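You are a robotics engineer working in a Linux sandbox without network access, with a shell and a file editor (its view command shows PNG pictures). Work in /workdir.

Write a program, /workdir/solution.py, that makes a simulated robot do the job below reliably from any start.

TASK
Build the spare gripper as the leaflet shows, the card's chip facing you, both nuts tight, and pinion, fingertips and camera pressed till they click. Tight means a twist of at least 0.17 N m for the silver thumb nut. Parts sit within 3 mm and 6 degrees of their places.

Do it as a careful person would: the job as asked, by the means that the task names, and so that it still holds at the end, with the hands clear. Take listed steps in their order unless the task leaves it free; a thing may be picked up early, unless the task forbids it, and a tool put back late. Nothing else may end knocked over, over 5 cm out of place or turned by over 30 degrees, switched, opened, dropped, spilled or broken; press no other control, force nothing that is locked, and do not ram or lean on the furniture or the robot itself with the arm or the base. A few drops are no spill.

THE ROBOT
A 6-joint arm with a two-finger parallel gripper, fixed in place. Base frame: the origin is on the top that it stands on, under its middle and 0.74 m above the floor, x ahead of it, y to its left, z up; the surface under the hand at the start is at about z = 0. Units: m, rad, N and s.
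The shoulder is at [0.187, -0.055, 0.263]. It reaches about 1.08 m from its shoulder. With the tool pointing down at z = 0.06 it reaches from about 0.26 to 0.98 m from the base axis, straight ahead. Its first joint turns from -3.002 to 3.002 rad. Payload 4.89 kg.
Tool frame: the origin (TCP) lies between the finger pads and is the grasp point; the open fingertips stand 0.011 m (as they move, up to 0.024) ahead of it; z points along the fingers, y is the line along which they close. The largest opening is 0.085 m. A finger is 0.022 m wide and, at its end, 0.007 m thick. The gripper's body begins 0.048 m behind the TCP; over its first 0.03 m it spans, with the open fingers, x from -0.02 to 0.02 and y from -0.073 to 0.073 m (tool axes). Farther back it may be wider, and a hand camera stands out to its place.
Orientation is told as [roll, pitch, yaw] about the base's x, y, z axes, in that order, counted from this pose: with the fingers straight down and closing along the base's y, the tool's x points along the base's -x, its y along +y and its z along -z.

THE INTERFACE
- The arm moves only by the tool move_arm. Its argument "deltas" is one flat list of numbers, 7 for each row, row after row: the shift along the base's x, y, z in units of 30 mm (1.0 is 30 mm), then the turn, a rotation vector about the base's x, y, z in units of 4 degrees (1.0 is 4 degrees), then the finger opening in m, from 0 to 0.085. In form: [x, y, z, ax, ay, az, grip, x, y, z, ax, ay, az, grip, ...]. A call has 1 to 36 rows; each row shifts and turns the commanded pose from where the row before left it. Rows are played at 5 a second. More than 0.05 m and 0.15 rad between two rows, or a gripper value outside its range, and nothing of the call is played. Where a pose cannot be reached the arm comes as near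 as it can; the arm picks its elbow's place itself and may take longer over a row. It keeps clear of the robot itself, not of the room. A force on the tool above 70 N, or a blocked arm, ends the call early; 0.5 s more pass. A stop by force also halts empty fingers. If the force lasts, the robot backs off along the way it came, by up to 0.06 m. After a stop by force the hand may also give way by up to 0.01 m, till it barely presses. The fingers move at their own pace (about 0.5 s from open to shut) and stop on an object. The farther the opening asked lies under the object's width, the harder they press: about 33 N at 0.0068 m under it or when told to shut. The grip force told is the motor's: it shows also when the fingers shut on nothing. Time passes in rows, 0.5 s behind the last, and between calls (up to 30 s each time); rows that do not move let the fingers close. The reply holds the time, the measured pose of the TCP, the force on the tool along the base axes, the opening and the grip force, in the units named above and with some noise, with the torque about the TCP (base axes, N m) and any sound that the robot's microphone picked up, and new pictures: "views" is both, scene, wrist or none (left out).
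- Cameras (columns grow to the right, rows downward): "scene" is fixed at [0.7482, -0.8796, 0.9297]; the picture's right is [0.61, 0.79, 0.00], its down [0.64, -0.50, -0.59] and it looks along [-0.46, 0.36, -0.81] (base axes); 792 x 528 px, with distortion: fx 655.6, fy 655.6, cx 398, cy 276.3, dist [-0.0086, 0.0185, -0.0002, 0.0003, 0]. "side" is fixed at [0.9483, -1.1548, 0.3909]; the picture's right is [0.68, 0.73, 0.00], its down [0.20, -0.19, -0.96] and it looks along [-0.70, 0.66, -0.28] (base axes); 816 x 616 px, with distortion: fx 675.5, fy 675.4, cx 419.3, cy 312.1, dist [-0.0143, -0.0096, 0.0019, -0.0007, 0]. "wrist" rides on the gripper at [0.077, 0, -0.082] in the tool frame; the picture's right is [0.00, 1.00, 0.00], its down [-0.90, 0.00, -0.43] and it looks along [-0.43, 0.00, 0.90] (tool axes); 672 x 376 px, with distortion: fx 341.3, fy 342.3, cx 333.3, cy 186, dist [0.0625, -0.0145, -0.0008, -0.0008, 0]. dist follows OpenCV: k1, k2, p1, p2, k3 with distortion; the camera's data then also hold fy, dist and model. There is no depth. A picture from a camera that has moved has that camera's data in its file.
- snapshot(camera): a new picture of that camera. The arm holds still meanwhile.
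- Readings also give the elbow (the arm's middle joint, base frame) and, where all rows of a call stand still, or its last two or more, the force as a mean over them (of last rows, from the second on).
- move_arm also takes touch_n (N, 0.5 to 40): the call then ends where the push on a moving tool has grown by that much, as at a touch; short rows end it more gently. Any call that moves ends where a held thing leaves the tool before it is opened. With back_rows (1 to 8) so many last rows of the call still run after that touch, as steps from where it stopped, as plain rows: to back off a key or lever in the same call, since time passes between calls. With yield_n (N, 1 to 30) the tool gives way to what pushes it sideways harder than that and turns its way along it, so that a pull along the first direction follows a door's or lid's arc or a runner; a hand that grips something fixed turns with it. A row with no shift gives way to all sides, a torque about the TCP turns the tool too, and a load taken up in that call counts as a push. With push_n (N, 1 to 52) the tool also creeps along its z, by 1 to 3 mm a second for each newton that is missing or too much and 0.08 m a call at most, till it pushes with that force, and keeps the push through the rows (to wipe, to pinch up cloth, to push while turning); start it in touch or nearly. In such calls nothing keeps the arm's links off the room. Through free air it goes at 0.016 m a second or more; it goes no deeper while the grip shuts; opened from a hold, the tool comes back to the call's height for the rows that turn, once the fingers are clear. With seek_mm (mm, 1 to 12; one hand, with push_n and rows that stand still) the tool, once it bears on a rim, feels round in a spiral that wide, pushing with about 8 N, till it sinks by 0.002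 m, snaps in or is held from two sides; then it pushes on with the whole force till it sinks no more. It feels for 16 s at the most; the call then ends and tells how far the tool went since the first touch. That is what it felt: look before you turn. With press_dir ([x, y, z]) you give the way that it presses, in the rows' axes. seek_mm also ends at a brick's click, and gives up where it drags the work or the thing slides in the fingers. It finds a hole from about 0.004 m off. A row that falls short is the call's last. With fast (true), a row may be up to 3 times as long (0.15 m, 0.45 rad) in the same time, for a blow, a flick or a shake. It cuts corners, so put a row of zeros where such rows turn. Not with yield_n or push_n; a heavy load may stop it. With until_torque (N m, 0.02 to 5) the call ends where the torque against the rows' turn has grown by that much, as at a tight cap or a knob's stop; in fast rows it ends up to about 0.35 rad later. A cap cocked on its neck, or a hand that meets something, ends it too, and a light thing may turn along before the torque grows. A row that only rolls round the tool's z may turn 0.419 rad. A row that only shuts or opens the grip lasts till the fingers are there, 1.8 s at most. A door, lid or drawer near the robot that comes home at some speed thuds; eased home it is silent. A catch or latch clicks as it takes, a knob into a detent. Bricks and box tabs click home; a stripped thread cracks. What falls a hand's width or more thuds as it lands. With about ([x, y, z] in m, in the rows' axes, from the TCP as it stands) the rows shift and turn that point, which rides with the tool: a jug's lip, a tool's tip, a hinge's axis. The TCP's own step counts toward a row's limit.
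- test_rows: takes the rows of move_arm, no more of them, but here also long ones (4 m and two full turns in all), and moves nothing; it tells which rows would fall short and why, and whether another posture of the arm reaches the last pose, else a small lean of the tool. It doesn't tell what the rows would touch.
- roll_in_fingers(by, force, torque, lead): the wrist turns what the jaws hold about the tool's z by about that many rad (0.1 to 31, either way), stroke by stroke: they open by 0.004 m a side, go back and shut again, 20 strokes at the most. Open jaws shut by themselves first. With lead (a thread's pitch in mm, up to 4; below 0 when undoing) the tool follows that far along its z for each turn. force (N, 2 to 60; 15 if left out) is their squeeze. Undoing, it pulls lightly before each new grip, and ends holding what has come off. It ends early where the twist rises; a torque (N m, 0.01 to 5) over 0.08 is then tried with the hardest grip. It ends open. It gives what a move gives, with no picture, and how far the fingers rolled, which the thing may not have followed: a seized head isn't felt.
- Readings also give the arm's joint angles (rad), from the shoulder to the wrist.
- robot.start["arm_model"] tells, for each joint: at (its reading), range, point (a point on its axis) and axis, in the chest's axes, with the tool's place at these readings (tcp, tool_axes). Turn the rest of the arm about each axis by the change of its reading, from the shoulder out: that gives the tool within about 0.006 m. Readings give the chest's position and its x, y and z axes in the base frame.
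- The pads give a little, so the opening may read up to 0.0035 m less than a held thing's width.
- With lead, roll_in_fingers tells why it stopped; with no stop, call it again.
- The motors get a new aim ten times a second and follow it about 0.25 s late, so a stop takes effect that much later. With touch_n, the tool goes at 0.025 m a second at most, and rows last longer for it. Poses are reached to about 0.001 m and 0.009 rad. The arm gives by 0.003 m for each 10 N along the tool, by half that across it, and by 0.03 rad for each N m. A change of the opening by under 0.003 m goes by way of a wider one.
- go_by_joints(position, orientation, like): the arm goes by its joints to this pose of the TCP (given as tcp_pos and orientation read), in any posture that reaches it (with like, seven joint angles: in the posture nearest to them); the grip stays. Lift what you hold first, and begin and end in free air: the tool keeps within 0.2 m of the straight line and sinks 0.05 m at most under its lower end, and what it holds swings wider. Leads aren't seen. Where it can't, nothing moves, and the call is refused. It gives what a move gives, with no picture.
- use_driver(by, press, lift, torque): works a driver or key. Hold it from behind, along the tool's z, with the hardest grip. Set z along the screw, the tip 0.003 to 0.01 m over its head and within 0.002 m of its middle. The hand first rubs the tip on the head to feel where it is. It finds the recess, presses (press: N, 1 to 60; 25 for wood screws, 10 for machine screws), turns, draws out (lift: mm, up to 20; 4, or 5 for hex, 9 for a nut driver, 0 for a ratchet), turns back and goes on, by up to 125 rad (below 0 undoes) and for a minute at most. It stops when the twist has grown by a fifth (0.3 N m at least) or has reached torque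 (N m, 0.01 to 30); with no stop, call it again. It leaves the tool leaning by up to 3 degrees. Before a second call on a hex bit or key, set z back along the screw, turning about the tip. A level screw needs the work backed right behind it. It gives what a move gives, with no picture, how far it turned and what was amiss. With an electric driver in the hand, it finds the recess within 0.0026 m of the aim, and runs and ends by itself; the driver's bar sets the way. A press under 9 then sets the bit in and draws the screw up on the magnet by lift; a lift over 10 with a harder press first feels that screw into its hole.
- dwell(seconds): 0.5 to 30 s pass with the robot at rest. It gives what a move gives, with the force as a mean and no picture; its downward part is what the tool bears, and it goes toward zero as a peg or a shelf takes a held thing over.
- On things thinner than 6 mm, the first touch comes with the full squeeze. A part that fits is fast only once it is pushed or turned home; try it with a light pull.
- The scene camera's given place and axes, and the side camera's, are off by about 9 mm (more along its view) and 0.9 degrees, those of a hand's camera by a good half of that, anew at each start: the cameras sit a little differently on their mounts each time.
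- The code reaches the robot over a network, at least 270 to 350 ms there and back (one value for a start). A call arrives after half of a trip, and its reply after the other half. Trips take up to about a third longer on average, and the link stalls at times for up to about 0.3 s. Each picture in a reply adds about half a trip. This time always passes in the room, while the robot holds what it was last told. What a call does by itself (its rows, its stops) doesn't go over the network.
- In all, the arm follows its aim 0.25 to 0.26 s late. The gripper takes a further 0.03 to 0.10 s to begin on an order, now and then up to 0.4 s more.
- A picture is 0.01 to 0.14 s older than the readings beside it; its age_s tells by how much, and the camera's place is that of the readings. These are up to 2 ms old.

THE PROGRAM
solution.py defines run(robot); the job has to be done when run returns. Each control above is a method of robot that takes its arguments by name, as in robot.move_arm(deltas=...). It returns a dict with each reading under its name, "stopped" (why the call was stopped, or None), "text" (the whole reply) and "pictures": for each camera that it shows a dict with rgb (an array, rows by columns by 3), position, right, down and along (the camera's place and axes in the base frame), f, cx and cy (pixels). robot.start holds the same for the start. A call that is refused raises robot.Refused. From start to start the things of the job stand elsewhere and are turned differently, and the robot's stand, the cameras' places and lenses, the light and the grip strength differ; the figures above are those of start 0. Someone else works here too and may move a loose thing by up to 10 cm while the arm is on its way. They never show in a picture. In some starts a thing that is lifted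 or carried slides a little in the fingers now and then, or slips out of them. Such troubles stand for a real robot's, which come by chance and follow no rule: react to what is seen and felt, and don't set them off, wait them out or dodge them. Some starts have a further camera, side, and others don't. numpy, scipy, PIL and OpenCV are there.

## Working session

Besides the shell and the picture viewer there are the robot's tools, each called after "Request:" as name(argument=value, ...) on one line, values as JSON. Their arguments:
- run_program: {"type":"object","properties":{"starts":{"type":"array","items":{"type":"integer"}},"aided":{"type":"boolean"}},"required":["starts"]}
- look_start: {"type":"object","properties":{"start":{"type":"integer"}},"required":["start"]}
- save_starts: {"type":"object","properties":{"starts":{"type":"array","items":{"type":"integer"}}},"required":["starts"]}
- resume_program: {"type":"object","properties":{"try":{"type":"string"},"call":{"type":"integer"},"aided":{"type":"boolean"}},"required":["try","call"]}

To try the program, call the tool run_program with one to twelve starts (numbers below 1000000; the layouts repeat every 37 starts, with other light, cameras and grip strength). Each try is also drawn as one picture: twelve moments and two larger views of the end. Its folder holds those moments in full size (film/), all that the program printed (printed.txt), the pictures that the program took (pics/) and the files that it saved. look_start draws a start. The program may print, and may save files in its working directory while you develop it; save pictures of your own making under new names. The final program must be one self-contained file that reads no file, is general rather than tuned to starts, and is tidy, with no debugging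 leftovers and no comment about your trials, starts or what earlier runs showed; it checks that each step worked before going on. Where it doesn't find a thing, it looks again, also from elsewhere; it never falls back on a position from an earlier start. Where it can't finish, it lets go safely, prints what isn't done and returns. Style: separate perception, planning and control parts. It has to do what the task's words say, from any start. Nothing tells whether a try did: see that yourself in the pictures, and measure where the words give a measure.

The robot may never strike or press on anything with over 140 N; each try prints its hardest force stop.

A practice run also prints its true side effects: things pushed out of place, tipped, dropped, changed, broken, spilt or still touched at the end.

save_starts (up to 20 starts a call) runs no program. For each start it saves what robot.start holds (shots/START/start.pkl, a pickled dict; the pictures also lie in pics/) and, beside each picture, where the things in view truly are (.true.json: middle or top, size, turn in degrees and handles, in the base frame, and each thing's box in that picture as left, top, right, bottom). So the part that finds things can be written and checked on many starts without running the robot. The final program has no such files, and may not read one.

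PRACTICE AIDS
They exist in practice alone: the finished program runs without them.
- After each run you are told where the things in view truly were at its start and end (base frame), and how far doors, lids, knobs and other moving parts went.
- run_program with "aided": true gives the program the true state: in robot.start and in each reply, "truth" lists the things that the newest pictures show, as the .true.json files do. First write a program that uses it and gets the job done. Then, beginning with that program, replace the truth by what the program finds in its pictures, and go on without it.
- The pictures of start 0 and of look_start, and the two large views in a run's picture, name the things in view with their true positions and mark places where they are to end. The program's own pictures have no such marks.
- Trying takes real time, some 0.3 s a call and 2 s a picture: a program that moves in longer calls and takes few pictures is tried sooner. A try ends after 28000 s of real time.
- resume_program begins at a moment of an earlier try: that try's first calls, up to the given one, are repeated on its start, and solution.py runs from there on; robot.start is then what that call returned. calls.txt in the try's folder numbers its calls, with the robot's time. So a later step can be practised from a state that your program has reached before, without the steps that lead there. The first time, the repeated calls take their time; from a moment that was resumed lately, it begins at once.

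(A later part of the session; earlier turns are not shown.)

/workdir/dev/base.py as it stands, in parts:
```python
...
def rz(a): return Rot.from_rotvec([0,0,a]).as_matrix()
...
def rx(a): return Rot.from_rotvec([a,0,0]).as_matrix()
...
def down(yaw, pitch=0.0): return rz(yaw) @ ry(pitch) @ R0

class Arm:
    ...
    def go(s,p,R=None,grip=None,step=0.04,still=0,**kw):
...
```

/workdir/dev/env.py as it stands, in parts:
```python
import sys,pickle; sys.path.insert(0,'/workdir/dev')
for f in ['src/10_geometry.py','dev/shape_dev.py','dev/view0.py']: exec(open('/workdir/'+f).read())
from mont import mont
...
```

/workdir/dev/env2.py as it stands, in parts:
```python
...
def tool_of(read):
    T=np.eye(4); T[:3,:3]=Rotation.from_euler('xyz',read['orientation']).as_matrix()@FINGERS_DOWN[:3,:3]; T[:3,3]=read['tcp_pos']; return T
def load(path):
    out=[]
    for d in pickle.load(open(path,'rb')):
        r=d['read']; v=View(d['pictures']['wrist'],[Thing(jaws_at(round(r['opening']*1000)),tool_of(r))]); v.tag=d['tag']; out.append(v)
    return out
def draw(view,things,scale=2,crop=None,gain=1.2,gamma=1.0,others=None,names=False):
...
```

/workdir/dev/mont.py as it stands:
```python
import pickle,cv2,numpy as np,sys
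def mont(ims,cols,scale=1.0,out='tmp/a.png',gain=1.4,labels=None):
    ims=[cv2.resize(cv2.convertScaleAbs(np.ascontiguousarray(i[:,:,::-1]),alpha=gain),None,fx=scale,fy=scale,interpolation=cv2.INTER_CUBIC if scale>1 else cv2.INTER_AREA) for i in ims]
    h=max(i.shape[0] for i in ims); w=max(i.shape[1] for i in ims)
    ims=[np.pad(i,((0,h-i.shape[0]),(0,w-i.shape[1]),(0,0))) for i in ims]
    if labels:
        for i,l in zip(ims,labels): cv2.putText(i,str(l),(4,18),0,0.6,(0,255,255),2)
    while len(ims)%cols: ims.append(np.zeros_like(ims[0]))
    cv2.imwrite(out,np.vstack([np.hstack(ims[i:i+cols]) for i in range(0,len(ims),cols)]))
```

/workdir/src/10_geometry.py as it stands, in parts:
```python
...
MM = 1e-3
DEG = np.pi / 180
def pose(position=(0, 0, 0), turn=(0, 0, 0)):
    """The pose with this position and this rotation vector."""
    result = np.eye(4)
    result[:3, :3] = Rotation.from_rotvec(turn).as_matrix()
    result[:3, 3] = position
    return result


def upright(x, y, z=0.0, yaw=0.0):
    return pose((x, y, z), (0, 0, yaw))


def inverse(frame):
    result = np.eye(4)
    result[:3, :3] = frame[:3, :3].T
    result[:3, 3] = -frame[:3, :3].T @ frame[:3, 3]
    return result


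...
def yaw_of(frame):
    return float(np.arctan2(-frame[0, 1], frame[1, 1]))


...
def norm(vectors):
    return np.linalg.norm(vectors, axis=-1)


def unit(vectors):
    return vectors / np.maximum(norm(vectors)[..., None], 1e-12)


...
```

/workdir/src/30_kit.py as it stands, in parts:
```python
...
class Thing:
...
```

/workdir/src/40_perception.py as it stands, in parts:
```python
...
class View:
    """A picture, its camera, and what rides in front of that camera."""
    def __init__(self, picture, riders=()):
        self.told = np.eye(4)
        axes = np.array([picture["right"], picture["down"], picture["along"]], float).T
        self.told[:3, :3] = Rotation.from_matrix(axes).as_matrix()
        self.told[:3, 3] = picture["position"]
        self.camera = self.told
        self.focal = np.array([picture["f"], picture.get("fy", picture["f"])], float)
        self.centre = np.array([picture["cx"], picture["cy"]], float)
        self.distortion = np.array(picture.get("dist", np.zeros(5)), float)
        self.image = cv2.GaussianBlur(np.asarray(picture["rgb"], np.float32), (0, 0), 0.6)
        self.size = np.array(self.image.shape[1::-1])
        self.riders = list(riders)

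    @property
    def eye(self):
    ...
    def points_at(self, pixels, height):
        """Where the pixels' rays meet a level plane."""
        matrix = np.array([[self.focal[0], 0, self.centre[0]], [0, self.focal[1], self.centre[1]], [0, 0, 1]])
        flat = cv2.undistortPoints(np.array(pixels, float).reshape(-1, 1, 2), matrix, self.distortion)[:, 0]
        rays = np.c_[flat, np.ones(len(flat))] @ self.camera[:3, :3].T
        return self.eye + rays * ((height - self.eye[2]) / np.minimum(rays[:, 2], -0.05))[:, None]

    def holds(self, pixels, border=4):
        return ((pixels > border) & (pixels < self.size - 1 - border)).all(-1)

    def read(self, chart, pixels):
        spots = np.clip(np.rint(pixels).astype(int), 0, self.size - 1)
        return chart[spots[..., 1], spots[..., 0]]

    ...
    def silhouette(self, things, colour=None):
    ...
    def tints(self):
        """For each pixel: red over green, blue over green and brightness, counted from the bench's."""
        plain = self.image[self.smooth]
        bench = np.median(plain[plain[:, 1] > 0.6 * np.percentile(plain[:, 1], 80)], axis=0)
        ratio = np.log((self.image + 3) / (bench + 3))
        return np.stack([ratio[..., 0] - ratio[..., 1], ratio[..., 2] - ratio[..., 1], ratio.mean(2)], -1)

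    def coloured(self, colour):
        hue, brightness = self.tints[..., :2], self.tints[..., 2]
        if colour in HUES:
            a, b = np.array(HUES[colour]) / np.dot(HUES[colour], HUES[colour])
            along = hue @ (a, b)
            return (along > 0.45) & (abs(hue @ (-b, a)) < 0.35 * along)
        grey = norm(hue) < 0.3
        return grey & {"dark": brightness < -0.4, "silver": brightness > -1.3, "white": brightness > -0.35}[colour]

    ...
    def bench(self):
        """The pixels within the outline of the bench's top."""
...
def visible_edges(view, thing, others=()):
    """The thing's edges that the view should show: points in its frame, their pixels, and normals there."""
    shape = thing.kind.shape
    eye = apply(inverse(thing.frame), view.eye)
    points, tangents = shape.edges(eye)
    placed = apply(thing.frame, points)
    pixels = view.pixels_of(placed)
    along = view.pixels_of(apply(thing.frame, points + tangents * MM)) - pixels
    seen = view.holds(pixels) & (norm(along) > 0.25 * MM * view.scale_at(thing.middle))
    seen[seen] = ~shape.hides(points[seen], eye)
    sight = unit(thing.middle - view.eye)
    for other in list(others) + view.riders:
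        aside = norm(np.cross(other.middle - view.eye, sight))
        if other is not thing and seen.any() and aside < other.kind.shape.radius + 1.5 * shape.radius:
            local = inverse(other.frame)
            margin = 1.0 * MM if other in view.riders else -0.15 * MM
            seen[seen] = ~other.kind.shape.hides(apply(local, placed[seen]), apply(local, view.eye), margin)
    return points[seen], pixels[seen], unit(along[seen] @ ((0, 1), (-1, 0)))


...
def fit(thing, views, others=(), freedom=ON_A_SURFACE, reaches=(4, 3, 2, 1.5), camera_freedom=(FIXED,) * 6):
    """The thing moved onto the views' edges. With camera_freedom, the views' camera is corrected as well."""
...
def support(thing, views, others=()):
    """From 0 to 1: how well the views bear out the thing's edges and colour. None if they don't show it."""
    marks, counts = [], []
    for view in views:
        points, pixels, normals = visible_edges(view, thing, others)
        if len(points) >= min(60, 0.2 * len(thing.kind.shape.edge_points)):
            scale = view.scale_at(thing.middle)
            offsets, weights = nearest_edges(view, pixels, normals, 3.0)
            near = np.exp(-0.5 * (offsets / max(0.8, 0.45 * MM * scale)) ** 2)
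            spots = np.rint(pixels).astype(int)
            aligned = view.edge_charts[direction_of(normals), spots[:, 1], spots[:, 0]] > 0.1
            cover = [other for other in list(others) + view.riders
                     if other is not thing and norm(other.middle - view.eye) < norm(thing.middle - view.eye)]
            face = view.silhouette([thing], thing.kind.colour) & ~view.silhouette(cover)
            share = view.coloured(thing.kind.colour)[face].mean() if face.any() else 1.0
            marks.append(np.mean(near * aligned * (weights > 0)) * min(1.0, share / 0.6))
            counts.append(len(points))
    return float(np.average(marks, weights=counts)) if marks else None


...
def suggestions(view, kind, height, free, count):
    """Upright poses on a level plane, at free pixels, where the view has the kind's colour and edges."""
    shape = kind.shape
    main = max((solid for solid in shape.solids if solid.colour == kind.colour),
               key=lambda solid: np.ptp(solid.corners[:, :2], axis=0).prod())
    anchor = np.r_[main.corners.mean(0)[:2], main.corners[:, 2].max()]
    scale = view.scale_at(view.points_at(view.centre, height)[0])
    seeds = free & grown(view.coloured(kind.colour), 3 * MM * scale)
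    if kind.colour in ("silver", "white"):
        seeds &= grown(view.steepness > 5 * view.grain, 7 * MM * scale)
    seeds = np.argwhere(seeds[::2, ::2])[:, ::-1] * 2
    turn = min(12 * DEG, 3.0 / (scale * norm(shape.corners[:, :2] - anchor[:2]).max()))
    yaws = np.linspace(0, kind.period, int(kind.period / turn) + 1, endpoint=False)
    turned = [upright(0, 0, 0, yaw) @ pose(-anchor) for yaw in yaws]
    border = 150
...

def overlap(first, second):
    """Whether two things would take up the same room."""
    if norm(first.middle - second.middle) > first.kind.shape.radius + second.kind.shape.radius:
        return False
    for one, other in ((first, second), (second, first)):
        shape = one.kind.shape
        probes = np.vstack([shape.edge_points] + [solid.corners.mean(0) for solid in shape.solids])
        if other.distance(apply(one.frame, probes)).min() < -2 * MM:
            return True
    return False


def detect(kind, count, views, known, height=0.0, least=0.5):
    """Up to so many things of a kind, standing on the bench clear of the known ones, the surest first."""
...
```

```bash
cd /workdir; python3 - <<'E'
s=open('src/10_geometry.py').read()
s=s.replace("    return np.linalg.norm(vectors, axis=-1)","    return np.sqrt(np.einsum(\"...k,...k\", vectors, vectors))")
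open('src/10_geometry.py','w').write(s)
s=open('src/40_perception.py').read()
s=s.replace('''        self.riders = list(riders)
''','''        self.riders = list(riders)
        self.coloured = lru_cache(maxsize=None)(self._coloured)
''').replace("    def coloured(self, colour):","    def _coloured(self, colour):")
s=s.replace('"white": brightness > -0.35}','"white": brightness > 0.0}')
s=s.replace('''    anchor = np.r_[main.corners.mean(0)[:2], main.corners[:, 2].max()]
''','''    anchor = main.corners.mean(0)
''')
s=s.replace('''    sight = unit(thing.middle - view.eye)
    for other in list(others) + view.riders:
        aside = norm(np.cross(other.middle - view.eye, sight))
        if other is not thing and seen.any() and aside < other.kind.shape.radius + 1.5 * shape.radius:
''','''    sight = unit(thing.middle - view.eye)
    for other in list(others) + view.riders if seen.any() else ():
        toward = other.middle - view.eye
        if other is not thing and norm(toward - toward @ sight * sight) < other.kind.shape.radius + shape.radius:
''')
s=s.replace('''            face = view.silhouette([thing], thing.kind.colour) & ~view.silhouette(cover)
            share = view.coloured(thing.kind.colour)[face].mean() if face.any() else 1.0
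            marks.append(np.mean(near * aligned * (weights > 0)) * min(1.0, share / 0.6))
''','''            face = view.silhouette([thing], thing.kind.colour) & ~view.silhouette(cover)
            share = view.coloured(thing.kind.colour)[face].mean() if face.any() else 1.0
            marks.append(np.mean(near * aligned * (weights > 0)) * min(1.0, share / 0.5))
''')
s=s.replace('''def overlap(first''','''def find_leaflet(views, housing):
    """The leaflet, from the line along which a large pale sheet meets the bench. None if there is none."""
    rim = []
    for view in views:
        pale = (view.coloured("white") & (view.tints[..., 2] > 0.15)).astype(np.uint8)
        outlines = cv2.findContours(pale, cv2.RETR_EXTERNAL, cv2.CHAIN_APPROX_NONE)[0]
        for outline in outlines:
            pixels = outline[:, 0][view.holds(outline[:, 0])]
            if cv2.contourArea(cv2.convexHull(outline)) > 8000 and len(pixels):
                rim.append(view.points_at(pixels[::2], 0.0)[:, :2])
    if not rim:
        return None
    rim = np.vstack(rim) - housing.frame[:2, 3]
    best = (0, None)
    for yaw in yaw_of(housing.frame) + np.arange(-60, 60, 0.5) * DEG:
        ahead, along = (rim @ upright(0, 0, 0, yaw)[:2, :2]).T
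        counts, bounds = np.histogram(ahead, np.arange(-0.6, -0.05, 2 * MM))
        counts = counts[1:] + counts[:-1]
        front = np.flatnonzero(counts > 0.6 * counts.max())[-1:]
        if len(front) and counts[front[0]] > best[0]:
            edge = bounds[front[0] + 1]
            ends = np.percentile(along[abs(ahead - edge) < 2 * MM], (1, 99))
            best = (counts[front[0]], upright(*housing.frame[:3, 3], yaw) @ pose((edge, ends.mean(), 0)))
    return fit(Thing(LEAFLET, best[1]), views, reaches=(6, 4, 3)) if best[0] > 60 else None


def overlap(first''')
open('src/40_perception.py','w').write(s)
E
cat > tmp/d3.py <<'E'
exec(open('dev/env2.py').read())
ims=[];out={}
for s in (1,2,3,4,5,8,12,13):
    V=load(f'runs/009_start{s}/log.pkl')
    H=detect(HOUSING,1,V[5:6],[],least=0.1)
    h=fit(H[0],V,camera_freedom=(.006,)*3+(.01,)*3,reaches=(8,6,4,3,2,1.5)); print(s,h.frame[:3,3],round(yaw_of(h.frame),4),round(support(h,V),2),round(support(Thing(HOUSING,h.frame@upright(0,0,0,np.pi)),V),2),(inverse(V[0].told)@V[0].camera)[:3,3])
    l=find_leaflet(V,h); print('   leaflet',l and (l.frame[:2,3],yaw_of(l.frame)/DEG,support(l,V)))
    out[s]=(h.frame,inverse(V[0].told)@V[0].camera)
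    sc=View(pickle.load(open(f'shots/{s}/start.pkl','rb'))['pictures']['scene'])
    ims+=[draw(V[5],[l] if l else [],0.7),draw(sc,[l] if l else [],0.6)]
pickle.dump(out,open('tmp/cal9.pkl','wb'))
mont(ims,4,gain=1)
E
export OMP_NUM_THREADS=1 OPENBLAS_NUM_THREADS=1; time timeout 500 python3 tmp/d3.py
```

```text
1 [ 0.268  -0.4853 -0.    ] 0.0003 0.77 0.64 [ 0.0054 -0.0017 -0.    ]
   leaflet (array([ 0.0654, -0.4729]), -2.382175375869879, 0.8278240879408618)
2 [ 0.2712 -0.4916  0.    ] -3.1412 0.64 0.76 [-0.0001 -0.0003  0.0089]
   leaflet None
3 [ 0.2658 -0.4833 -0.    ] 0.0001 0.78 0.65 [ 0.0031 -0.0051 -0.0004]
   leaflet (array([ 0.1123, -0.503 ]), -5.86285763373079, 0.7899605677434355)
4 [ 0.2701 -0.489  -0.    ] 0.0002 0.77 0.65 [-0.0009 -0.0005 -0.0044]
   leaflet (array([ 0.1118, -0.5212]), -0.5736309166537362, 0.8367000113517411)
5 [ 0.2716 -0.4904 -0.    ] 0.0006 0.77 0.66 [ 0.001  -0.0005 -0.002 ]
   leaflet (array([ 0.0776, -0.5828]), -14.063170282978525, 0.7315454963011881)
8 [ 0.2675 -0.4921 -0.    ] 0.0005 0.72 0.59 [-0.0005 -0.0006 -0.0108]
   leaflet (array([ 0.0847, -0.5281]), 2.814309390605845, 0.682013932908328)
12 [ 0.269  -0.4952 -0.    ] 0.0003 0.77 0.65 [-0.0008 -0.0005 -0.0046]
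   leaflet (array([ 0.0776, -0.5085]), -25.36541387154039, 0.3636158179926698)
13 [ 0.2612 -0.4862  0.    ] 0.0001 0.74 0.61 [ 0.0076 -0.0104  0.0059]
   leaflet (array([ 0.0565, -0.5946]), 10.92880283828943, None)
real	1m5.741s
user	1m0.173s
sys	0m5.470s
```

View /workdir/tmp/a.png

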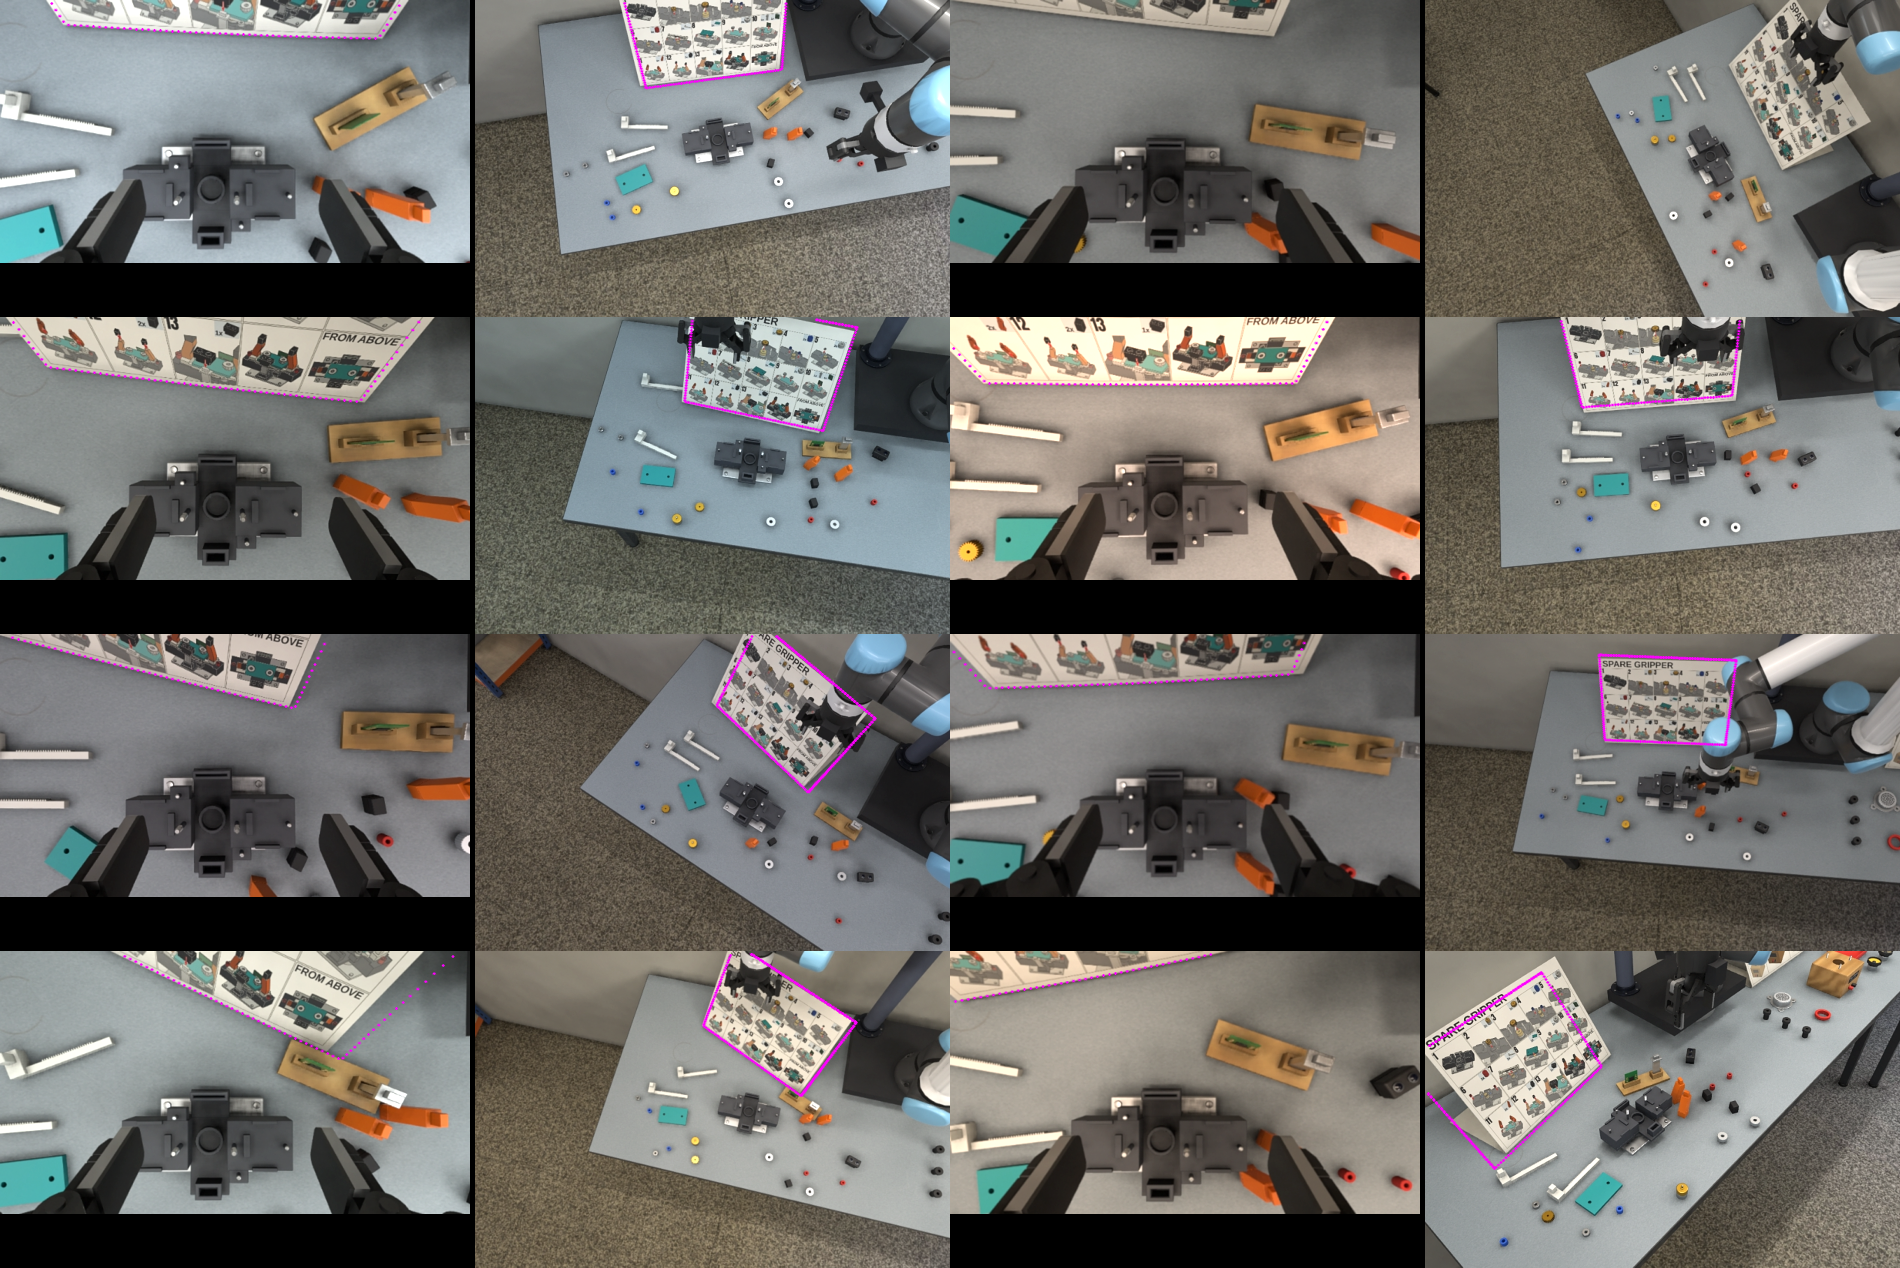

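```bash
cd /workdir; df -h . | tail -1; ls runs/009_start1 runs/009_start1/pics; head -c 1500 runs/009_start1/calls.txt
cat > dev/ex7.py <<'E'
def run(robot):
    a=Arm(robot)
    a.go([0.35,-0.4,0.3])
    for d in ([0,0,-3,0,0,0,0.05],[20,-20,0,0,0,0,0.05],[-9,11,-6,0,0,0,0.05],[0,0,-3,0,0,0,0.05,0,0,0,0,0,50,0.05],[0,0,-12,0,0,0,0.05],[-8,7,-9,0,0,0,0.085]):
        r=robot.test_rows(deltas=d); print({k:v for k,v in r.items() if k!='pictures'})
    r=robot.move_arm(deltas=[0,0,0,0,0,0,0.05]*2); print(r)
    r=robot.dwell(seconds=0.5); print(r)
E
cat dev/base.py dev/ex7.py > solution.py
```

```text
/dev/vda        252G  1.9G   80G   3% /
runs/009_start1:
calls.txt
film
film.png
log.pkl
pics
printed.txt
solution.py

runs/009_start1/pics:
000_scene.json
000_scene.png
000_side.json
000_side.png
000_wrist.json
000_wrist.png
003_wrist.json
003_wrist.png
006_wrist.json
006_wrist.png
008_wrist.json
008_wrist.png
010_wrist.json
010_wrist.png
013_wrist.json
013_wrist.png
015_wrist.json
015_wrist.png
018_wrist.json
018_wrist.png
1 1.2 s move_arm
2 3.0 s move_arm
3 3.2 s snapshot
4 5.5 s move_arm
5 5.9 s snapshot
6 8.2 s move_arm
7 8.5 s snapshot
8 10.4 s move_arm
9 10.7 s snapshot
10 13.0 s move_arm
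11 13.3 s snapshot
12 15.6 s move_arm
13 15.9 s snapshot
14 18.3 s move_arm
15 18.6 s snapshot
```

Request:
run_program(starts=[1])

```text
start 1: the program ran to its end; ended at 6 s after 9 calls; force stops 0; side effects: none; picture: runs/010_start1/film.png
truly, at the start (base frame, m): gear motor middle [0.391, -0.633, 0.019], turned 86.0 degrees; teal cover plate middle [0.337, -0.741, 0.004], turned 105.0 degrees; blue spacer middle [0.432, -0.815, 0.006], turned 85.0 degrees; steel roller middle [0.273, -0.874, 0.005], turned 120.0 degrees; red end stop middle [0.378, -0.152, 0.007], turned 86.0 degrees; toothed rack middle [0.252, -0.739, 0.016], turned 98.0 degrees; orange finger middle [0.275, -0.339, 0.037], turned 73.0 degrees; blue spacer middle [0.39, -0.825, 0.006], turned 58.0 degrees; steel roller middle [0.289, -0.928, 0.005], turned 79.0 degrees; red end stop middle [0.401, -0.093, 0.007], turned 123.0 degrees; toothed rack middle [0.177, -0.688, 0.016], turned 80.0 degrees; orange finger middle [0.288, -0.269, 0.037], turned 88.0 degrees; green circuit card middle [0.189, -0.312, 0.031], turned 119.0 degrees; camera bracket middle [0.152, -0.247, 0.045], turned 119.0 degrees; brass pinion middle [0.423, -0.746, 0.005], turned 121.0 degrees; rubber fingertip middle [0.357, -0.35, 0.012], turned 64.0 degrees
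truly, at the end (base frame, m): gear motor middle [0.391, -0.633, 0.019], turned 86.0 degrees; teal cover plate middle [0.337, -0.741, 0.004], turned 105.0 degrees; blue spacer middle [0.432, -0.815, 0.006], turned 85.0 degrees; steel roller middle [0.273, -0.874, 0.005], turned 120.0 degrees; red end stop middle [0.378, -0.152, 0.007], turned 86.0 degrees; toothed rack middle [0.252, -0.739, 0.016], turned 98.0 degrees; orange finger middle [0.275, -0.339, 0.037], turned 73.0 degrees; blue spacer middle [0.39, -0.825, 0.006], turned 58.0 degrees; steel roller middle [0.289, -0.928, 0.005], turned 79.0 degrees; red end stop middle [0.401, -0.093, 0.007], turned 123.0 degrees; toothed rack middle [0.177, -0.688, 0.016], turned 80.0 degrees; orange finger middle [0.288, -0.269, 0.037], turned 88.0 degrees; green circuit card middle [0.189, -0.312, 0.031], turned 119.0 degrees; camera bracket middle [0.152, -0.247, 0.045], turned 119.0 degrees; brass pinion middle [0.423, -0.746, 0.005], turned 121.0 degrees; rubber fingertip middle [0.357, -0.35, 0.012], turned 64.0 degrees
another posture of the arm reaches the last pose)', 'would fall short': 'row 2 (row 2: joint 6 at its end (1 is at the shoulder); short by 0.002 m and 1.641 rad; another posture of the arm reaches the last pose)'}
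{'stopped': None, 'text': 'every row is in reach', 'every row is in reach': ''}
{'stopped': None, 'text': "would fall short: row 1 (row 1: the arm would meet the robot's body; short by 0.106 m and 0.0 rad; no clear posture reaches the last pose from here)", 'would fall short': "row 1 (row 1: the arm would meet the robot's body; short by 0.106 m and 0.0 rad; no clear posture reaches the last pose from here)"}
{'stopped': None, 'text': "time: 4.9\ntcp_pos: [0.3527, -0.3996, 0.2978]\norientation: [0.0, 0.0, 0.0]\nforce: [-0.3, -0.8, 1.2]\nmean force: [-0.07, 0.17, -0.25]\nmoment: [0.04, 0.0, -0.01]\nopening: 0.05\nfinger_force: 0.0\njoint angles: [-1.213, 0.033, 0.0, 1.925, 1.958, 1.571, -1.211]\nelbow: [0.0693, -0.0117, 0.6879]\njoints allow a turn about the tool's z of: [4.189, -1.745]\nchest position: [0.0002, 0.0, 0.2629]\nchest axes: [[1.0, 0.0, 0.0], [0.0, 1.0, 0.0], [0.0, 0.0, 1.0]]", 'time': 4.9, 'tcp_pos': [0.3527, -0.3996, 0.2978], 'orientation': [0.0, 0.0, 0.0], 'force': [-0.3, -0.8, 1.2], 'mean force': [-0.07, 0.17, -0.25], 'moment': [0.04, 0.0, -0.01], 'opening': 0.05, 'finger_force': 0.0, 'joint angles': [-1.213, 0.033, 0.0, 1.925, 1.958, 1.571, -1.211], 'elbow': [0.0693, -0.0117, 0.6879], "joints allow a turn about the tool's z of": [4.189, -1.745], 'chest position': [0.0002, 0.0, 0.2629], 'chest axes': [[1.0, 0.0, 0.0], [0.0, 1.0, 0.0], [0.0, 0.0, 1.0]], 'pictures': {}}
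{'stopped': None, 'text': 'time: 6.2\ntcp_pos: [0.3527, -0.3996, 0.2978]\norientation: [0.0, 0.0, 0.0]\nforce: [-0.2, -0.5, 1.1]\nmean force: [-0.08, -0.03, -0.02]\nmoment: [-0.01, -0.02, -0.01]\nopening: 0.05\nfinger_force: 0.1\njoint angles: [-1.213, 0.033, 0.0, 1.925, 1.958, 1.571, -1.211]\nelbow: [0.0693, -0.0117, 0.6879]\nchest position: [0.0002, 0.0, 0.2629]\nchest axes: [[1.0, 0.0, 0.0], [0.0, 1.0, 0.0], [0.0, 0.0, 1.0]]', 'time': 6.2, 'tcp_pos': [0.3527, -0.3996, 0.2978], 'orientation': [0.0, 0.0, 0.0], 'force': [-0.2, -0.5, 1.1], 'mean force': [-0.08, -0.03, -0.02], 'moment': [-0.01, -0.02, -0.01], 'opening': 0.05, 'finger_force': 0.1, 'joint angles': [-1.213, 0.033, 0.0, 1.925, 1.958, 1.571, -1.211], 'elbow': [0.0693, -0.0117, 0.6879], 'chest position': [0.0002, 0.0, 0.2629], 'chest axes': [[1.0, 0.0, 0.0], [0.0, 1.0, 0.0], [0.0, 0.0, 1.0]], 'pictures': {}}
```

```bash
cd /workdir; cat > dev/ex8.py <<'E'
def run(robot):
    a=Arm(robot); rng=np.random.default_rng(1); L=[]
    def go(p,R=None,tag='',**kw):
        r=a.go(p,R,**kw); L.append((tag,a.p.copy(),a.R.copy(),{k:v for k,v in r.items() if k!='pictures'}))
    L.append(('start',a.p.copy(),a.R.copy(),{k:v for k,v in robot.start.items() if k!='pictures'}))
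    c=np.array([0.27,-0.49,0.16])
    go([0.3,-0.45,0.3],tag='long')
    for i in range(12):
        go(c+[rng.uniform(-0.05,0.2),rng.uniform(-0.3,0.3),0.03],down(rng.uniform(-3,0.3)),'away')
        go(c,down(-np.pi/2),'back',still=int(i%3))
    for ax in range(3):
        for i in list(range(1,13))+list(range(11,-1,-1)):
            d=np.zeros(3); d[ax]=0.0002*i
            go(c+d,tag=f'step{ax}')
    for i in range(1,16): go(c-[0,0,0.002*i],tag='down',touch_n=3)
    pickle.dump(L,open('log.pkl','wb'))
E
cat dev/base.py dev/ex8.py > solution.py
```

```text
(no output)
```

Request:
run_program(starts=[1])

```text
start 1: the program ran to its end; ended at 154 s after 112 calls; force stops 0; side effects: none; picture: runs/011_start1/film.png
truly, at the start (base frame, m): gear motor middle [0.391, -0.633, 0.019], turned 86.0 degrees; teal cover plate middle [0.337, -0.741, 0.004], turned 105.0 degrees; blue spacer middle [0.432, -0.815, 0.006], turned 85.0 degrees; steel roller middle [0.273, -0.874, 0.005], turned 120.0 degrees; red end stop middle [0.378, -0.152, 0.007], turned 86.0 degrees; toothed rack middle [0.252, -0.739, 0.016], turned 98.0 degrees; orange finger middle [0.275, -0.339, 0.037], turned 73.0 degrees; blue spacer middle [0.39, -0.825, 0.006], turned 58.0 degrees; steel roller middle [0.289, -0.928, 0.005], turned 79.0 degrees; red end stop middle [0.401, -0.093, 0.007], turned 123.0 degrees; toothed rack middle [0.177, -0.688, 0.016], turned 80.0 degrees; orange finger middle [0.288, -0.269, 0.037], turned 88.0 degrees; green circuit card middle [0.189, -0.312, 0.031], turned 119.0 degrees; camera bracket middle [0.152, -0.247, 0.045], turned 119.0 degrees; brass pinion middle [0.423, -0.746, 0.005], turned 121.0 degrees; rubber fingertip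 middle [0.357, -0.35, 0.012], turned 64.0 degrees
truly, at the end (base frame, m): gear motor middle [0.391, -0.633, 0.019], turned 86.0 degrees; teal cover plate middle [0.337, -0.741, 0.004], turned 105.0 degrees; blue spacer middle [0.432, -0.815, 0.006], turned 85.0 degrees; steel roller middle [0.273, -0.874, 0.005], turned 120.0 degrees; red end stop middle [0.378, -0.152, 0.007], turned 86.0 degrees; toothed rack middle [0.252, -0.739, 0.016], turned 98.0 degrees; orange finger middle [0.275, -0.339, 0.037], turned 73.0 degrees; blue spacer middle [0.39, -0.825, 0.006], turned 58.0 degrees; steel roller middle [0.289, -0.928, 0.005], turned 79.0 degrees; red end stop middle [0.401, -0.093, 0.007], turned 123.0 degrees; toothed rack middle [0.177, -0.688, 0.016], turned 80.0 degrees; orange finger middle [0.288, -0.269, 0.037], turned 88.0 degrees; green circuit card middle [0.189, -0.312, 0.031], turned 119.0 degrees; camera bracket middle [0.152, -0.247, 0.045], turned 119.0 degrees; brass pinion middle [0.423, -0.746, 0.005], turned 121.0 degrees; rubber fingertip middle [0.357, -0.35, 0.012], turned 64.0 degrees
```

```bash
cd /workdir; cat > tmp/a.py <<'E'
exec(open('dev/env2.py').read())
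L=pickle.load(open('runs/011_start1/log.pkl','rb'))
np.set_printoptions(precision=1,suppress=True)
last=None
for tag,p,R,r in L:
    T=tool_of(r); e=(T[:3,3]-p)*1000; w=Rotation.from_matrix(T[:3,:3]@R.T).as_rotvec()*1000
    q=np.delete(np.array(r['joint angles']),2)*1000
    if tag.startswith('step') and last is not None and abs(q-last).max()<0.5 and abs(T[:3,3]-lp).max()<0.00025: continue
    last=q; lp=T[:3,3]
    print(tag,((p-[0.27,-0.49,0.16])*1000).round(1),'e',e,'w',w.round(0).astype(int),q.round(0).astype(int))
E
python3 tmp/a.py
```

```text
start [150.7 237.  216.7] e [0. 0. 0.] w [0 0 0] [-922 -159 1894 1735 1571 -920]
long [ 30.  40. 140.] e [ 0.8 -1.6 -2.9] w [ 3 -2  0] [-1347    73  1883  1953  1569 -1347]
away [ 78.  270.3  30. ] e [-0.4  0.7  0.8] w [-3  4 -1] [-1026  -155  2419  2264  1576  1499]
back [0. 0. 0.] e [-0.8  1.8 -1. ] w [-2  0  0] [-1421   304  2019  2325  1571   150]
away [ 187.2 -112.9   30. ] e [ 0.7  1.2 -1.4] w [ 4  2 -2] [-1173   649  1372  2016  1571   433]
back [0. 0. 0.] e [-2.  -1.4  0.4] w [-2  4  2] [-1422   307  2009  2316  1574   147]
away [156.9 -54.5  30. ] e [-1.2 -0.4  0.4] w [-3 -3  1] [-1187   506  1609  2119  1569    -2]
back [0. 0. 0.] e [-0.8  0.7  0.8] w [ 3 -1  2] [-1422   304  2011  2311  1569   148]
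away [-43.1 152.1  30. ] e [ 0.1  2.  -2.5] w [-7  0  0] [-1475  -112  2396  2292  1571  -251]
back [0. 0. 0.] e [-0.9  0.2 -3.4] w [ 4 -2  0] [-1422   312  2012  2321  1569   148]
away [ 32.4 173.1  30. ] e [-0.   1.7 -4.1] w [-5  0 -3] [-1257   -47  2344  2302  1573   744]
back [0. 0. 0.] e [ 1.5  0.6 -1.1] w [ 2 -4  0] [-1419   309  2011  2318  1566   152]
away [  63.4 -219.6   30. ] e [ 1.2 -0.1 -0.6] w [3 0 2] [-1379   738  1215  1950  1571   290]
back [0. 0. 0.] e [ 2.3 -1.2 -5.4] w [ 0 -3  0] [-1417   319  2011  2330  1567   152]
away [   0.9 -142.6   30. ] e [-1.   1.3 -0.9] w [-4 -3  4] [-1454   525  1580  2110  1567  -934]
back [0. 0. 0.] e [ 1.  -0.8 -1. ] w [0 2 0] [-1417   311  2009  2320  1573   154]
away [20.1 -8.9 30. ] e [ 0.2 -0.6 -0.8] w [-1  3  5] [-1384   293  1932  2225  1574 -1625]
back [0. 0. 0.] e [ 0.  -0.5 -1.7] w [ 2 -2  0] [-1421   311  2011  2318  1569   148]
away [190.4 134.9  30. ] e [ 1.3 -4.3 -0.8] w [1 6 1] [-979  272 1962 2229 1574  232]
back [0. 0. 0.] e [ 2.8  0.7 -0.9] w [ 2 -3  4] [-1415   309  2011  2318  1567   152]
away [  19.2 -203.6   30. ] e [-1.  -0.1 -1.7] w [ 3 -4  3] [-1438   668  1340  2007  1567 -1642]
back [0. 0. 0.] e [ 1.9 -0.9  0.9] w [ 0 -5  0] [-1419   307  2007  2314  1566   152]
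away [  79.  -230.5   30. ] e [ 0.7  0.9 -2.3] w [3 0 3] [-1361   773  1154  1927  1571  -422]
back [0. 0. 0.] e [-1.7 -2.3 -1.7] w [-2  0 -1] [-1424   312  2011  2325  1571   148]
away [144.2  67.8  30. ] e [-0.7 -1.5  0. ] w [-2 -2  1] [-1121   293  1929  2225  1571 -1148]
back [0. 0. 0.] e [-0.2  0.6 -1.1] w [0 0 0] [-1421   307  2014  2320  1569   150]
step0 [0.2 0.  0. ] e [-0.3  0.6 -1. ] w [0 0 0] [-1421   307  2014  2321  1571   150]
step0 [0.6 0.  0. ] e [-1.  -0.3 -1.3] w [0 0 0] [-1421   309  2011  2320  1571   148]
step0 [0.8 0.  0. ] e [-0.6 -0.5 -1.2] w [0 0 0] [-1419   311  2009  2320  1571   150]
step0 [1. 0. 0.] e [ 0.2 -0.6 -1.1] w [0 0 0] [-1417   311  2009  2320  1571   152]
step0 [1.2 0.  0. ] e [ 0.4  0.1 -1.2] w [0 0 0] [-1417   309  2011  2320  1571   154]
step0 [1.6 0.  0. ] e [ 0.9  0.2 -1.3] w [0 0 0] [-1415   311  2011  2320  1571   155]
step0 [1.6 0.  0. ] e [-0.2  0.2 -1.3] w [ 0 -2  0] [-1417   309  2012  2321  1569   154]
step0 [1.4 0.  0. ] e [-0.2  0.4 -0.3] w [0 0 0] [-1417   307  2011  2318  1571   154]
step0 [0.8 0.  0. ] e [-0.2  0.4  0.5] w [ 0 -2  0] [-1419   305  2011  2316  1569   150]
step0 [0.6 0.  0. ] e [-0.2  0.6 -0.7] w [0 0 0] [-1419   307  2012  2318  1571   152]
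step0 [0. 0. 0.] e [ 0.3 -0.6 -0.7] w [0 0 0] [-1421   309  2009  2318  1571   150]
step1 [0.  0.2 0. ] e [ 0.4 -0.8 -0.6] w [0 0 0] [-1421   309  2011  2318  1571   150]
step1 [0.  0.8 0. ] e [-0.5 -0.1 -0.7] w [ 0 -2  0] [-1421   305  2014  2320  1569   148]
step1 [0. 1. 0.] e [-0.5 -0.3  0.5] w [0 0 0] [-1421   304  2012  2318  1571   150]
step1 [0.  1.2 0. ] e [-0.5 -0.5  0.1] w [0 0 0] [-1421   305  2014  2318  1571   150]
step1 [0.  1.6 0. ] e [0.7 0.1 0. ] w [0 0 0] [-1419   304  2014  2318  1571   152]
step1 [0.  1.8 0. ] e [-0.3 -0.1 -1.3] w [ 0 -2  0] [-1421   305  2016  2321  1569   150]
step1 [0. 2. 0.] e [-0.3 -0.3 -1.2] w [0 0 0] [-1421   305  2016  2321  1571   150]
step1 [0.  2.2 0. ] e [-0.7 -1.3 -1.2] w [0 0 0] [-1421   307  2014  2321  1571   148]
step1 [0. 2. 0.] e [-0.6 -0.7 -0.3] w [0 0 0] [-1421   304  2016  2320  1571   150]
step1 [0.  1.8 0. ] e [ 0.5 -0.7 -0.6] w [0 0 0] [-1419   305  2014  2320  1571   152]
step1 [0.  1.2 0. ] e [ 0.3 -1.2 -1.1] w [0 0 0] [-1421   307  2011  2318  1571   150]
step1 [0. 1. 0.] e [ 0.4 -0.9 -1. ] w [0 0 0] [-1419   307  2011  2318  1571   150]
step1 [0.  0.8 0. ] e [-0.9 -0.4 -0.6] w [ 0 -2  0] [-1422   307  2012  2320  1569   148]
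step1 [0.  0.6 0. ] e [-0.8 -0.2 -0.7] w [0 0 0] [-1422   307  2012  2320  1571   148]
step1 [0.  0.4 0. ] e [ 0.3  0.  -0.5] w [0 0 0] [-1419   307  2011  2320  1571   150]
step1 [0.  0.2 0. ] e [-0.1 -1.  -0.7] w [0 0 0] [-1421   309  2009  2318  1571   150]
step2 [0.  0.  0.2] e [ 1.  -0.3 -1.1] w [0 0 0] [-1419   309  2011  2320  1571   152]
step2 [0.  0.  1.6] e [ 0.9 -0.3 -1.2] w [0 0 0] [-1419   307  2009  2316  1571   152]
step2 [0.  0.  2.4] e [ 0.7 -1.2 -1.1] w [0 0 0] [-1419   307  2005  2313  1571   150]
step2 [0.  0.  2.2] e [ 0.9 -0.1 -1.1] w [0 0 0] [-1419   305  2009  2314  1571   152]
step2 [0. 0. 1.] e [ 0.4  0.4 -1. ] w [0 0 0] [-1419   305  2012  2318  1571   150]
step2 [0.  0.  0.6] e [ 0.6  1.4 -0.6] w [0 0 0] [-1419   304  2014  2318  1571   152]
step2 [0.  0.  0.4] e [-0.7  0.7 -0.4] w [ 0 -2  0] [-1422   305  2014  2318  1569   148]
step2 [0.  0.  0.2] e [ 0.4  0.6 -1.5] w [0 0 0] [-1419   307  2012  2320  1571   152]
step2 [0. 0. 0.] e [ 0.1 -0.5 -1.1] w [0 0 0] [-1421   309  2011  2320  1571   150]
down [ 0.  0. -2.] e [ 0.1 -0.7 -2. ] w [0 0 0] [-1421   314  2012  2327  1571   150]
down [ 0.  0. -4.] e [ 0.1 -0.5 -0.8] w [0 0 0] [-1421   316  2014  2330  1571   150]
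down [ 0.  0. -6.] e [ 0.1 -0.4 -0.7] w [0 0 0] [-1421   319  2016  2335  1571   150]
down [ 0.  0. -8.] e [ 0.  -0.7 -0.7] w [0 0 0] [-1421   323  2018  2340  1571   150]
down [  0.   0. -10.] e [ 0.2 -0.5 -1.3] w [0 0 0] [-1421   328  2019  2347  1571   150]
down [  0.   0. -12.] e [ 0.3 -0.4 -1.7] w [0 0 0] [-1421   332  2021  2353  1571   150]
down [  0.   0. -14.] e [ 0.1 -0.5 -1.6] w [0 0 0] [-1421   335  2023  2358  1571   150]
down [  0.   0. -16.] e [ 0.4  0.2 -1.3] w [0 0 0] [-1419   337  2026  2363  1571   150]
down [  0.   0. -18.] e [ 0.2  0.4 -0.9] w [0 0 0] [-1419   340  2028  2368  1571   150]
down [  0.   0. -20.] e [ 0.1 -0.7 -1.1] w [0 0 0] [-1421   346  2026  2372  1571   150]
down [  0.   0. -22.] e [ 0.4  0.4 -1.6] w [0 0 0] [-1419   349  2032  2381  1571   150]
down [  0.   0. -24.] e [ 0.9  0.2 -1.2] w [0 0 0] [-1419   353  2032  2384  1571   152]
down [  0.   0. -26.] e [ 0.  -0.4 -0.9] w [0 0 0] [-1421   356  2033  2389  1569   150]
down [  0.   0. -28.] e [ 0.  -0.4 -0.9] w [0 0 0] [-1421   361  2033  2395  1571   150]
down [  0.   0. -30.] e [-1.  -0.1 -1. ] w [ 0 -2  0] [-1422   363  2037  2400  1569   148]
```

```bash
cd /workdir; cat > dev/ex8.py <<'E'
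def run(robot):
    a=Arm(robot); rng=np.random.default_rng(1); L=[]
    def go(p,R=None,tag='',**kw):
        r=a.go(p,R,**kw); L.append((tag,a.p.copy(),a.R.copy(),{k:v for k,v in r.items() if k!='pictures'}))
    c=np.array([0.27,-0.49,0.20])
    go([0.3,-0.45,0.3],tag='long')
    for i in range(7):
        go(c+[rng.uniform(-0.05,0.2),rng.uniform(-0.3,0.3),0.03],down(rng.uniform(-3,0.3)),'away',step=0.04 if i<4 else 0.015)
        go(c,down(-np.pi/2),'back',step=0.04 if i<4 else 0.015)
        go(c-[0,0,0.0003],tag='  tiny')
        go(c-[0,0,0.003],tag='  3mm')
        go(c-[0,0,0.013],tag='  10mm')
        go(c-[0,0,0.053],tag='  40mm',**({'touch_n':5} if i%2 else {}))
    for i in range(1,13): go(a.p,rz(0.0015)@a.R,tag='yaw')
    for i in range(1,13): go(a.p,rx(0.0015)@a.R,tag='roll')
    pickle.dump(L,open('log.pkl','wb'))
E
cat dev/base.py dev/ex8.py > solution.py
```

```text
(no output)
```

Request:
run_program(starts=[1])

```text
start 1: the program ran to its end; ended at 100 s after 67 calls; force stops 0; side effects: none; picture: runs/012_start1/film.png
truly, at the start (base frame, m): gear motor middle [0.391, -0.633, 0.019], turned 86.0 degrees; teal cover plate middle [0.337, -0.741, 0.004], turned 105.0 degrees; blue spacer middle [0.432, -0.815, 0.006], turned 85.0 degrees; steel roller middle [0.273, -0.874, 0.005], turned 120.0 degrees; red end stop middle [0.378, -0.152, 0.007], turned 86.0 degrees; toothed rack middle [0.252, -0.739, 0.016], turned 98.0 degrees; orange finger middle [0.275, -0.339, 0.037], turned 73.0 degrees; blue spacer middle [0.39, -0.825, 0.006], turned 58.0 degrees; steel roller middle [0.289, -0.928, 0.005], turned 79.0 degrees; red end stop middle [0.401, -0.093, 0.007], turned 123.0 degrees; toothed rack middle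 [0.177, -0.688, 0.016], turned 80.0 degrees; orange finger middle [0.288, -0.269, 0.037], turned 88.0 degrees; green circuit card middle [0.189, -0.312, 0.031], turned 119.0 degrees; camera bracket middle [0.152, -0.247, 0.045], turned 119.0 degrees; brass pinion middle [0.423, -0.746, 0.005], turned 121.0 degrees; rubber fingertip middle [0.357, -0.35, 0.012], turned 64.0 degrees
truly, at the end (base frame, m): gear motor middle [0.391, -0.633, 0.019], turned 86.0 degrees; teal cover plate middle [0.337, -0.741, 0.004], turned 105.0 degrees; blue spacer middle [0.432, -0.815, 0.006], turned 85.0 degrees; steel roller middle [0.273, -0.874, 0.005], turned 120.0 degrees; red end stop middle [0.378, -0.152, 0.007], turned 86.0 degrees; toothed rack middle [0.252, -0.739, 0.016], turned 98.0 degrees; orange finger middle [0.275, -0.339, 0.037], turned 73.0 degrees; blue spacer middle [0.39, -0.825, 0.006], turned 58.0 degrees; steel roller middle [0.289, -0.928, 0.005], turned 79.0 degrees; red end stop middle [0.401, -0.093, 0.007], turned 123.0 degrees; toothed rack middle [0.177, -0.688, 0.016], turned 80.0 degrees; orange finger middle [0.288, -0.269, 0.037], turned 88.0 degrees; green circuit card middle [0.189, -0.312, 0.031], turned 119.0 degrees; camera bracket middle [0.152, -0.247, 0.045], turned 119.0 degrees; brass pinion middle [0.423, -0.746, 0.005], turned 121.0 degrees; rubber fingertip middle [0.357, -0.35, 0.012], turned 64.0 degrees
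```

```bash
cd /workdir; sed -i 's/011_start1/012_start1/; s/,q.round(0).astype(int))/)/' tmp/a.py; python3 tmp/a.py | cut -c1-80 | awk '{$2="";print}' | sed 's/.*\] e/e/' | paste - <(python3 tmp/a.py | awk '{print $1}')
```

```text
e [ 0.8 -1.6 -2.9] w [ 3 -2 0]	long
e [0.1 0.7 0.5] w [-1 -6 -5]	away
e [ 0.2 2.1 -0.3] w [-2 0 2]	back
e [-0.1 1.2 -1.2] w [0 0 2]	tiny
e [-0.1 0.3 -0.6] w [0 0 2]	3mm
e [ 0.9 0.7 -1.2] w [0 0 2]	10mm
e [ 2.8 0.7 -1.4] w [2 0 2]	40mm
e [ 3.1 0.5 -2. ] w [ 2 -2 -2]	away
e [-3.1 -0.4 -2.5] w [-3 -3 0]	back
e [-2.3 -0.8 -2.5] w [-2 0 0]	tiny
e [-1.3 -0.9 -2.9] w [-2 0 0]	3mm
e [-1.3 -1.2 -2.2] w [-2 0 0]	10mm
e [-0.3 -1.4 -5.3] w [-2 0 0]	40mm
e [-1.9 0.2 -2.7] w [3 3 3]	away
e [-2.1 -1.2 -3.9] w [-2 -4 0]	back
e [-1. -0.4 -3.5] w [-2 0 2]	tiny
e [-1. -0.3 -1.8] w [-2 0 2]	3mm
e [-1. -0.7 -1.9] w [-2 0 2]	10mm
e [ 0.1 -0.6 -4.6] w [0 0 2]	40mm
e [-4.6 -2.7 -3.3] w [-2 -5 -1]	away
e [ 0.4 -0.6 -2.8] w [ 2 0 -1]	back
e [ 0.3 -0.7 -1.4] w [-2 -2 0]	tiny
e [ 0.3 -0.6 -1.8] w [ 0 -2 0]	3mm
e [ 1.8 0.8 -1.5] w [-2 -2 0]	10mm
e [ 1.5 0.9 -0.8] w [ 0 -2 0]	40mm
e [-0.8 0.3 0.3] w [-6 -3 3]	away
e [ 0.6 0.5 -1.7] w [5 2 2]	back
e [ 0.4 -0.3 -1.3] w [4 2 0]	tiny
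e [ 0.4 -0.5 -1.3] w [4 2 0]	3mm
e [ 1.3 -0.7 -2.1] w [4 2 0]	10mm
e [ 0.8 0.9 -1.2] w [4 2 0]	40mm
e [ 1.4 -1.1 -2. ] w [ 5 -3 1]	away
e [ 0.3 -2.2 -2.9] w [-5 -4 0]	back
e [-0.5 -1.9 -1.5] w [-3 -2 0]	tiny
e [-0.2 -1. -1.8] w [-3 -2 0]	3mm
e [-0.1 -0.4 -1.4] w [-3 -2 0]	10mm
e [-0.2 -0.9 -1.2] w [-3 -2 0]	40mm
e [ 0. -2.1 -2.3] w [3 2 4]	away
e [-0.9 0.8 -0.9] w [2 2 0]	back
e [-0.9 0.6 -0.7] w [4 2 2]	tiny
e [-1.2 -0.5 -1.7] w [4 2 2]	3mm
e [-0.7 1.3 -0.4] w [4 2 2]	10mm
e [-0.7 2.1 0.2] w [4 2 2]	40mm
e [-0.5 2.2 0.9] w [4 2 0]	yaw
e [-0.7 0.8 0.7] w [ 4 2 -1]	yaw
e [-0.6 1. -0.2] w [ 4 2 -3]	yaw
e [-0.6 1. -0.1] w [ 4 2 -4]	yaw
e [-0.6 1. -0.1] w [3 2 3]	yaw
e [ 0. -0.2 -0.3] w [3 2 2]	yaw
e [-1. 0.2 -0.1] w [3 2 0]	yaw
e [-0.9 0.1 -0.2] w [ 3 2 -1]	yaw
e [-0.9 0.1 -0.2] w [ 3 2 -3]	yaw
e [-0.9 0.1 -0.2] w [ 3 2 -4]	yaw
e [-0.9 0.1 -0.2] w [4 2 2]	yaw
e [-0.9 0.1 -0.2] w [4 2 1]	yaw
e [-0.9 0.1 -0.2] w [2 2 1]	roll
e [-0.9 0.1 -0.2] w [1 2 1]	roll
e [-0.9 0.2 -1.6] w [-1 2 1]	roll
e [-0.9 0.1 -1.5] w [-2 2 1]	roll
e [-0.9 0.1 -1.5] w [-4 2 1]	roll
e [-0.9 -0.1 -1.5] w [3 0 1]	roll
e [-1.1 -1.1 -1.7] w [1 0 1]	roll
e [-1. -0.3 -1.6] w [0 0 1]	roll
e [ 0. -0.3 -1.3] w [-2 0 1]	roll
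e [-0.2 -0.4 -1.2] w [-3 0 1]	roll
e [-0.2 -0.4 -1.2] w [-5 0 1]	roll
e [-0.2 -0.3 -1.3] w [ 3 -2 1]	roll
```

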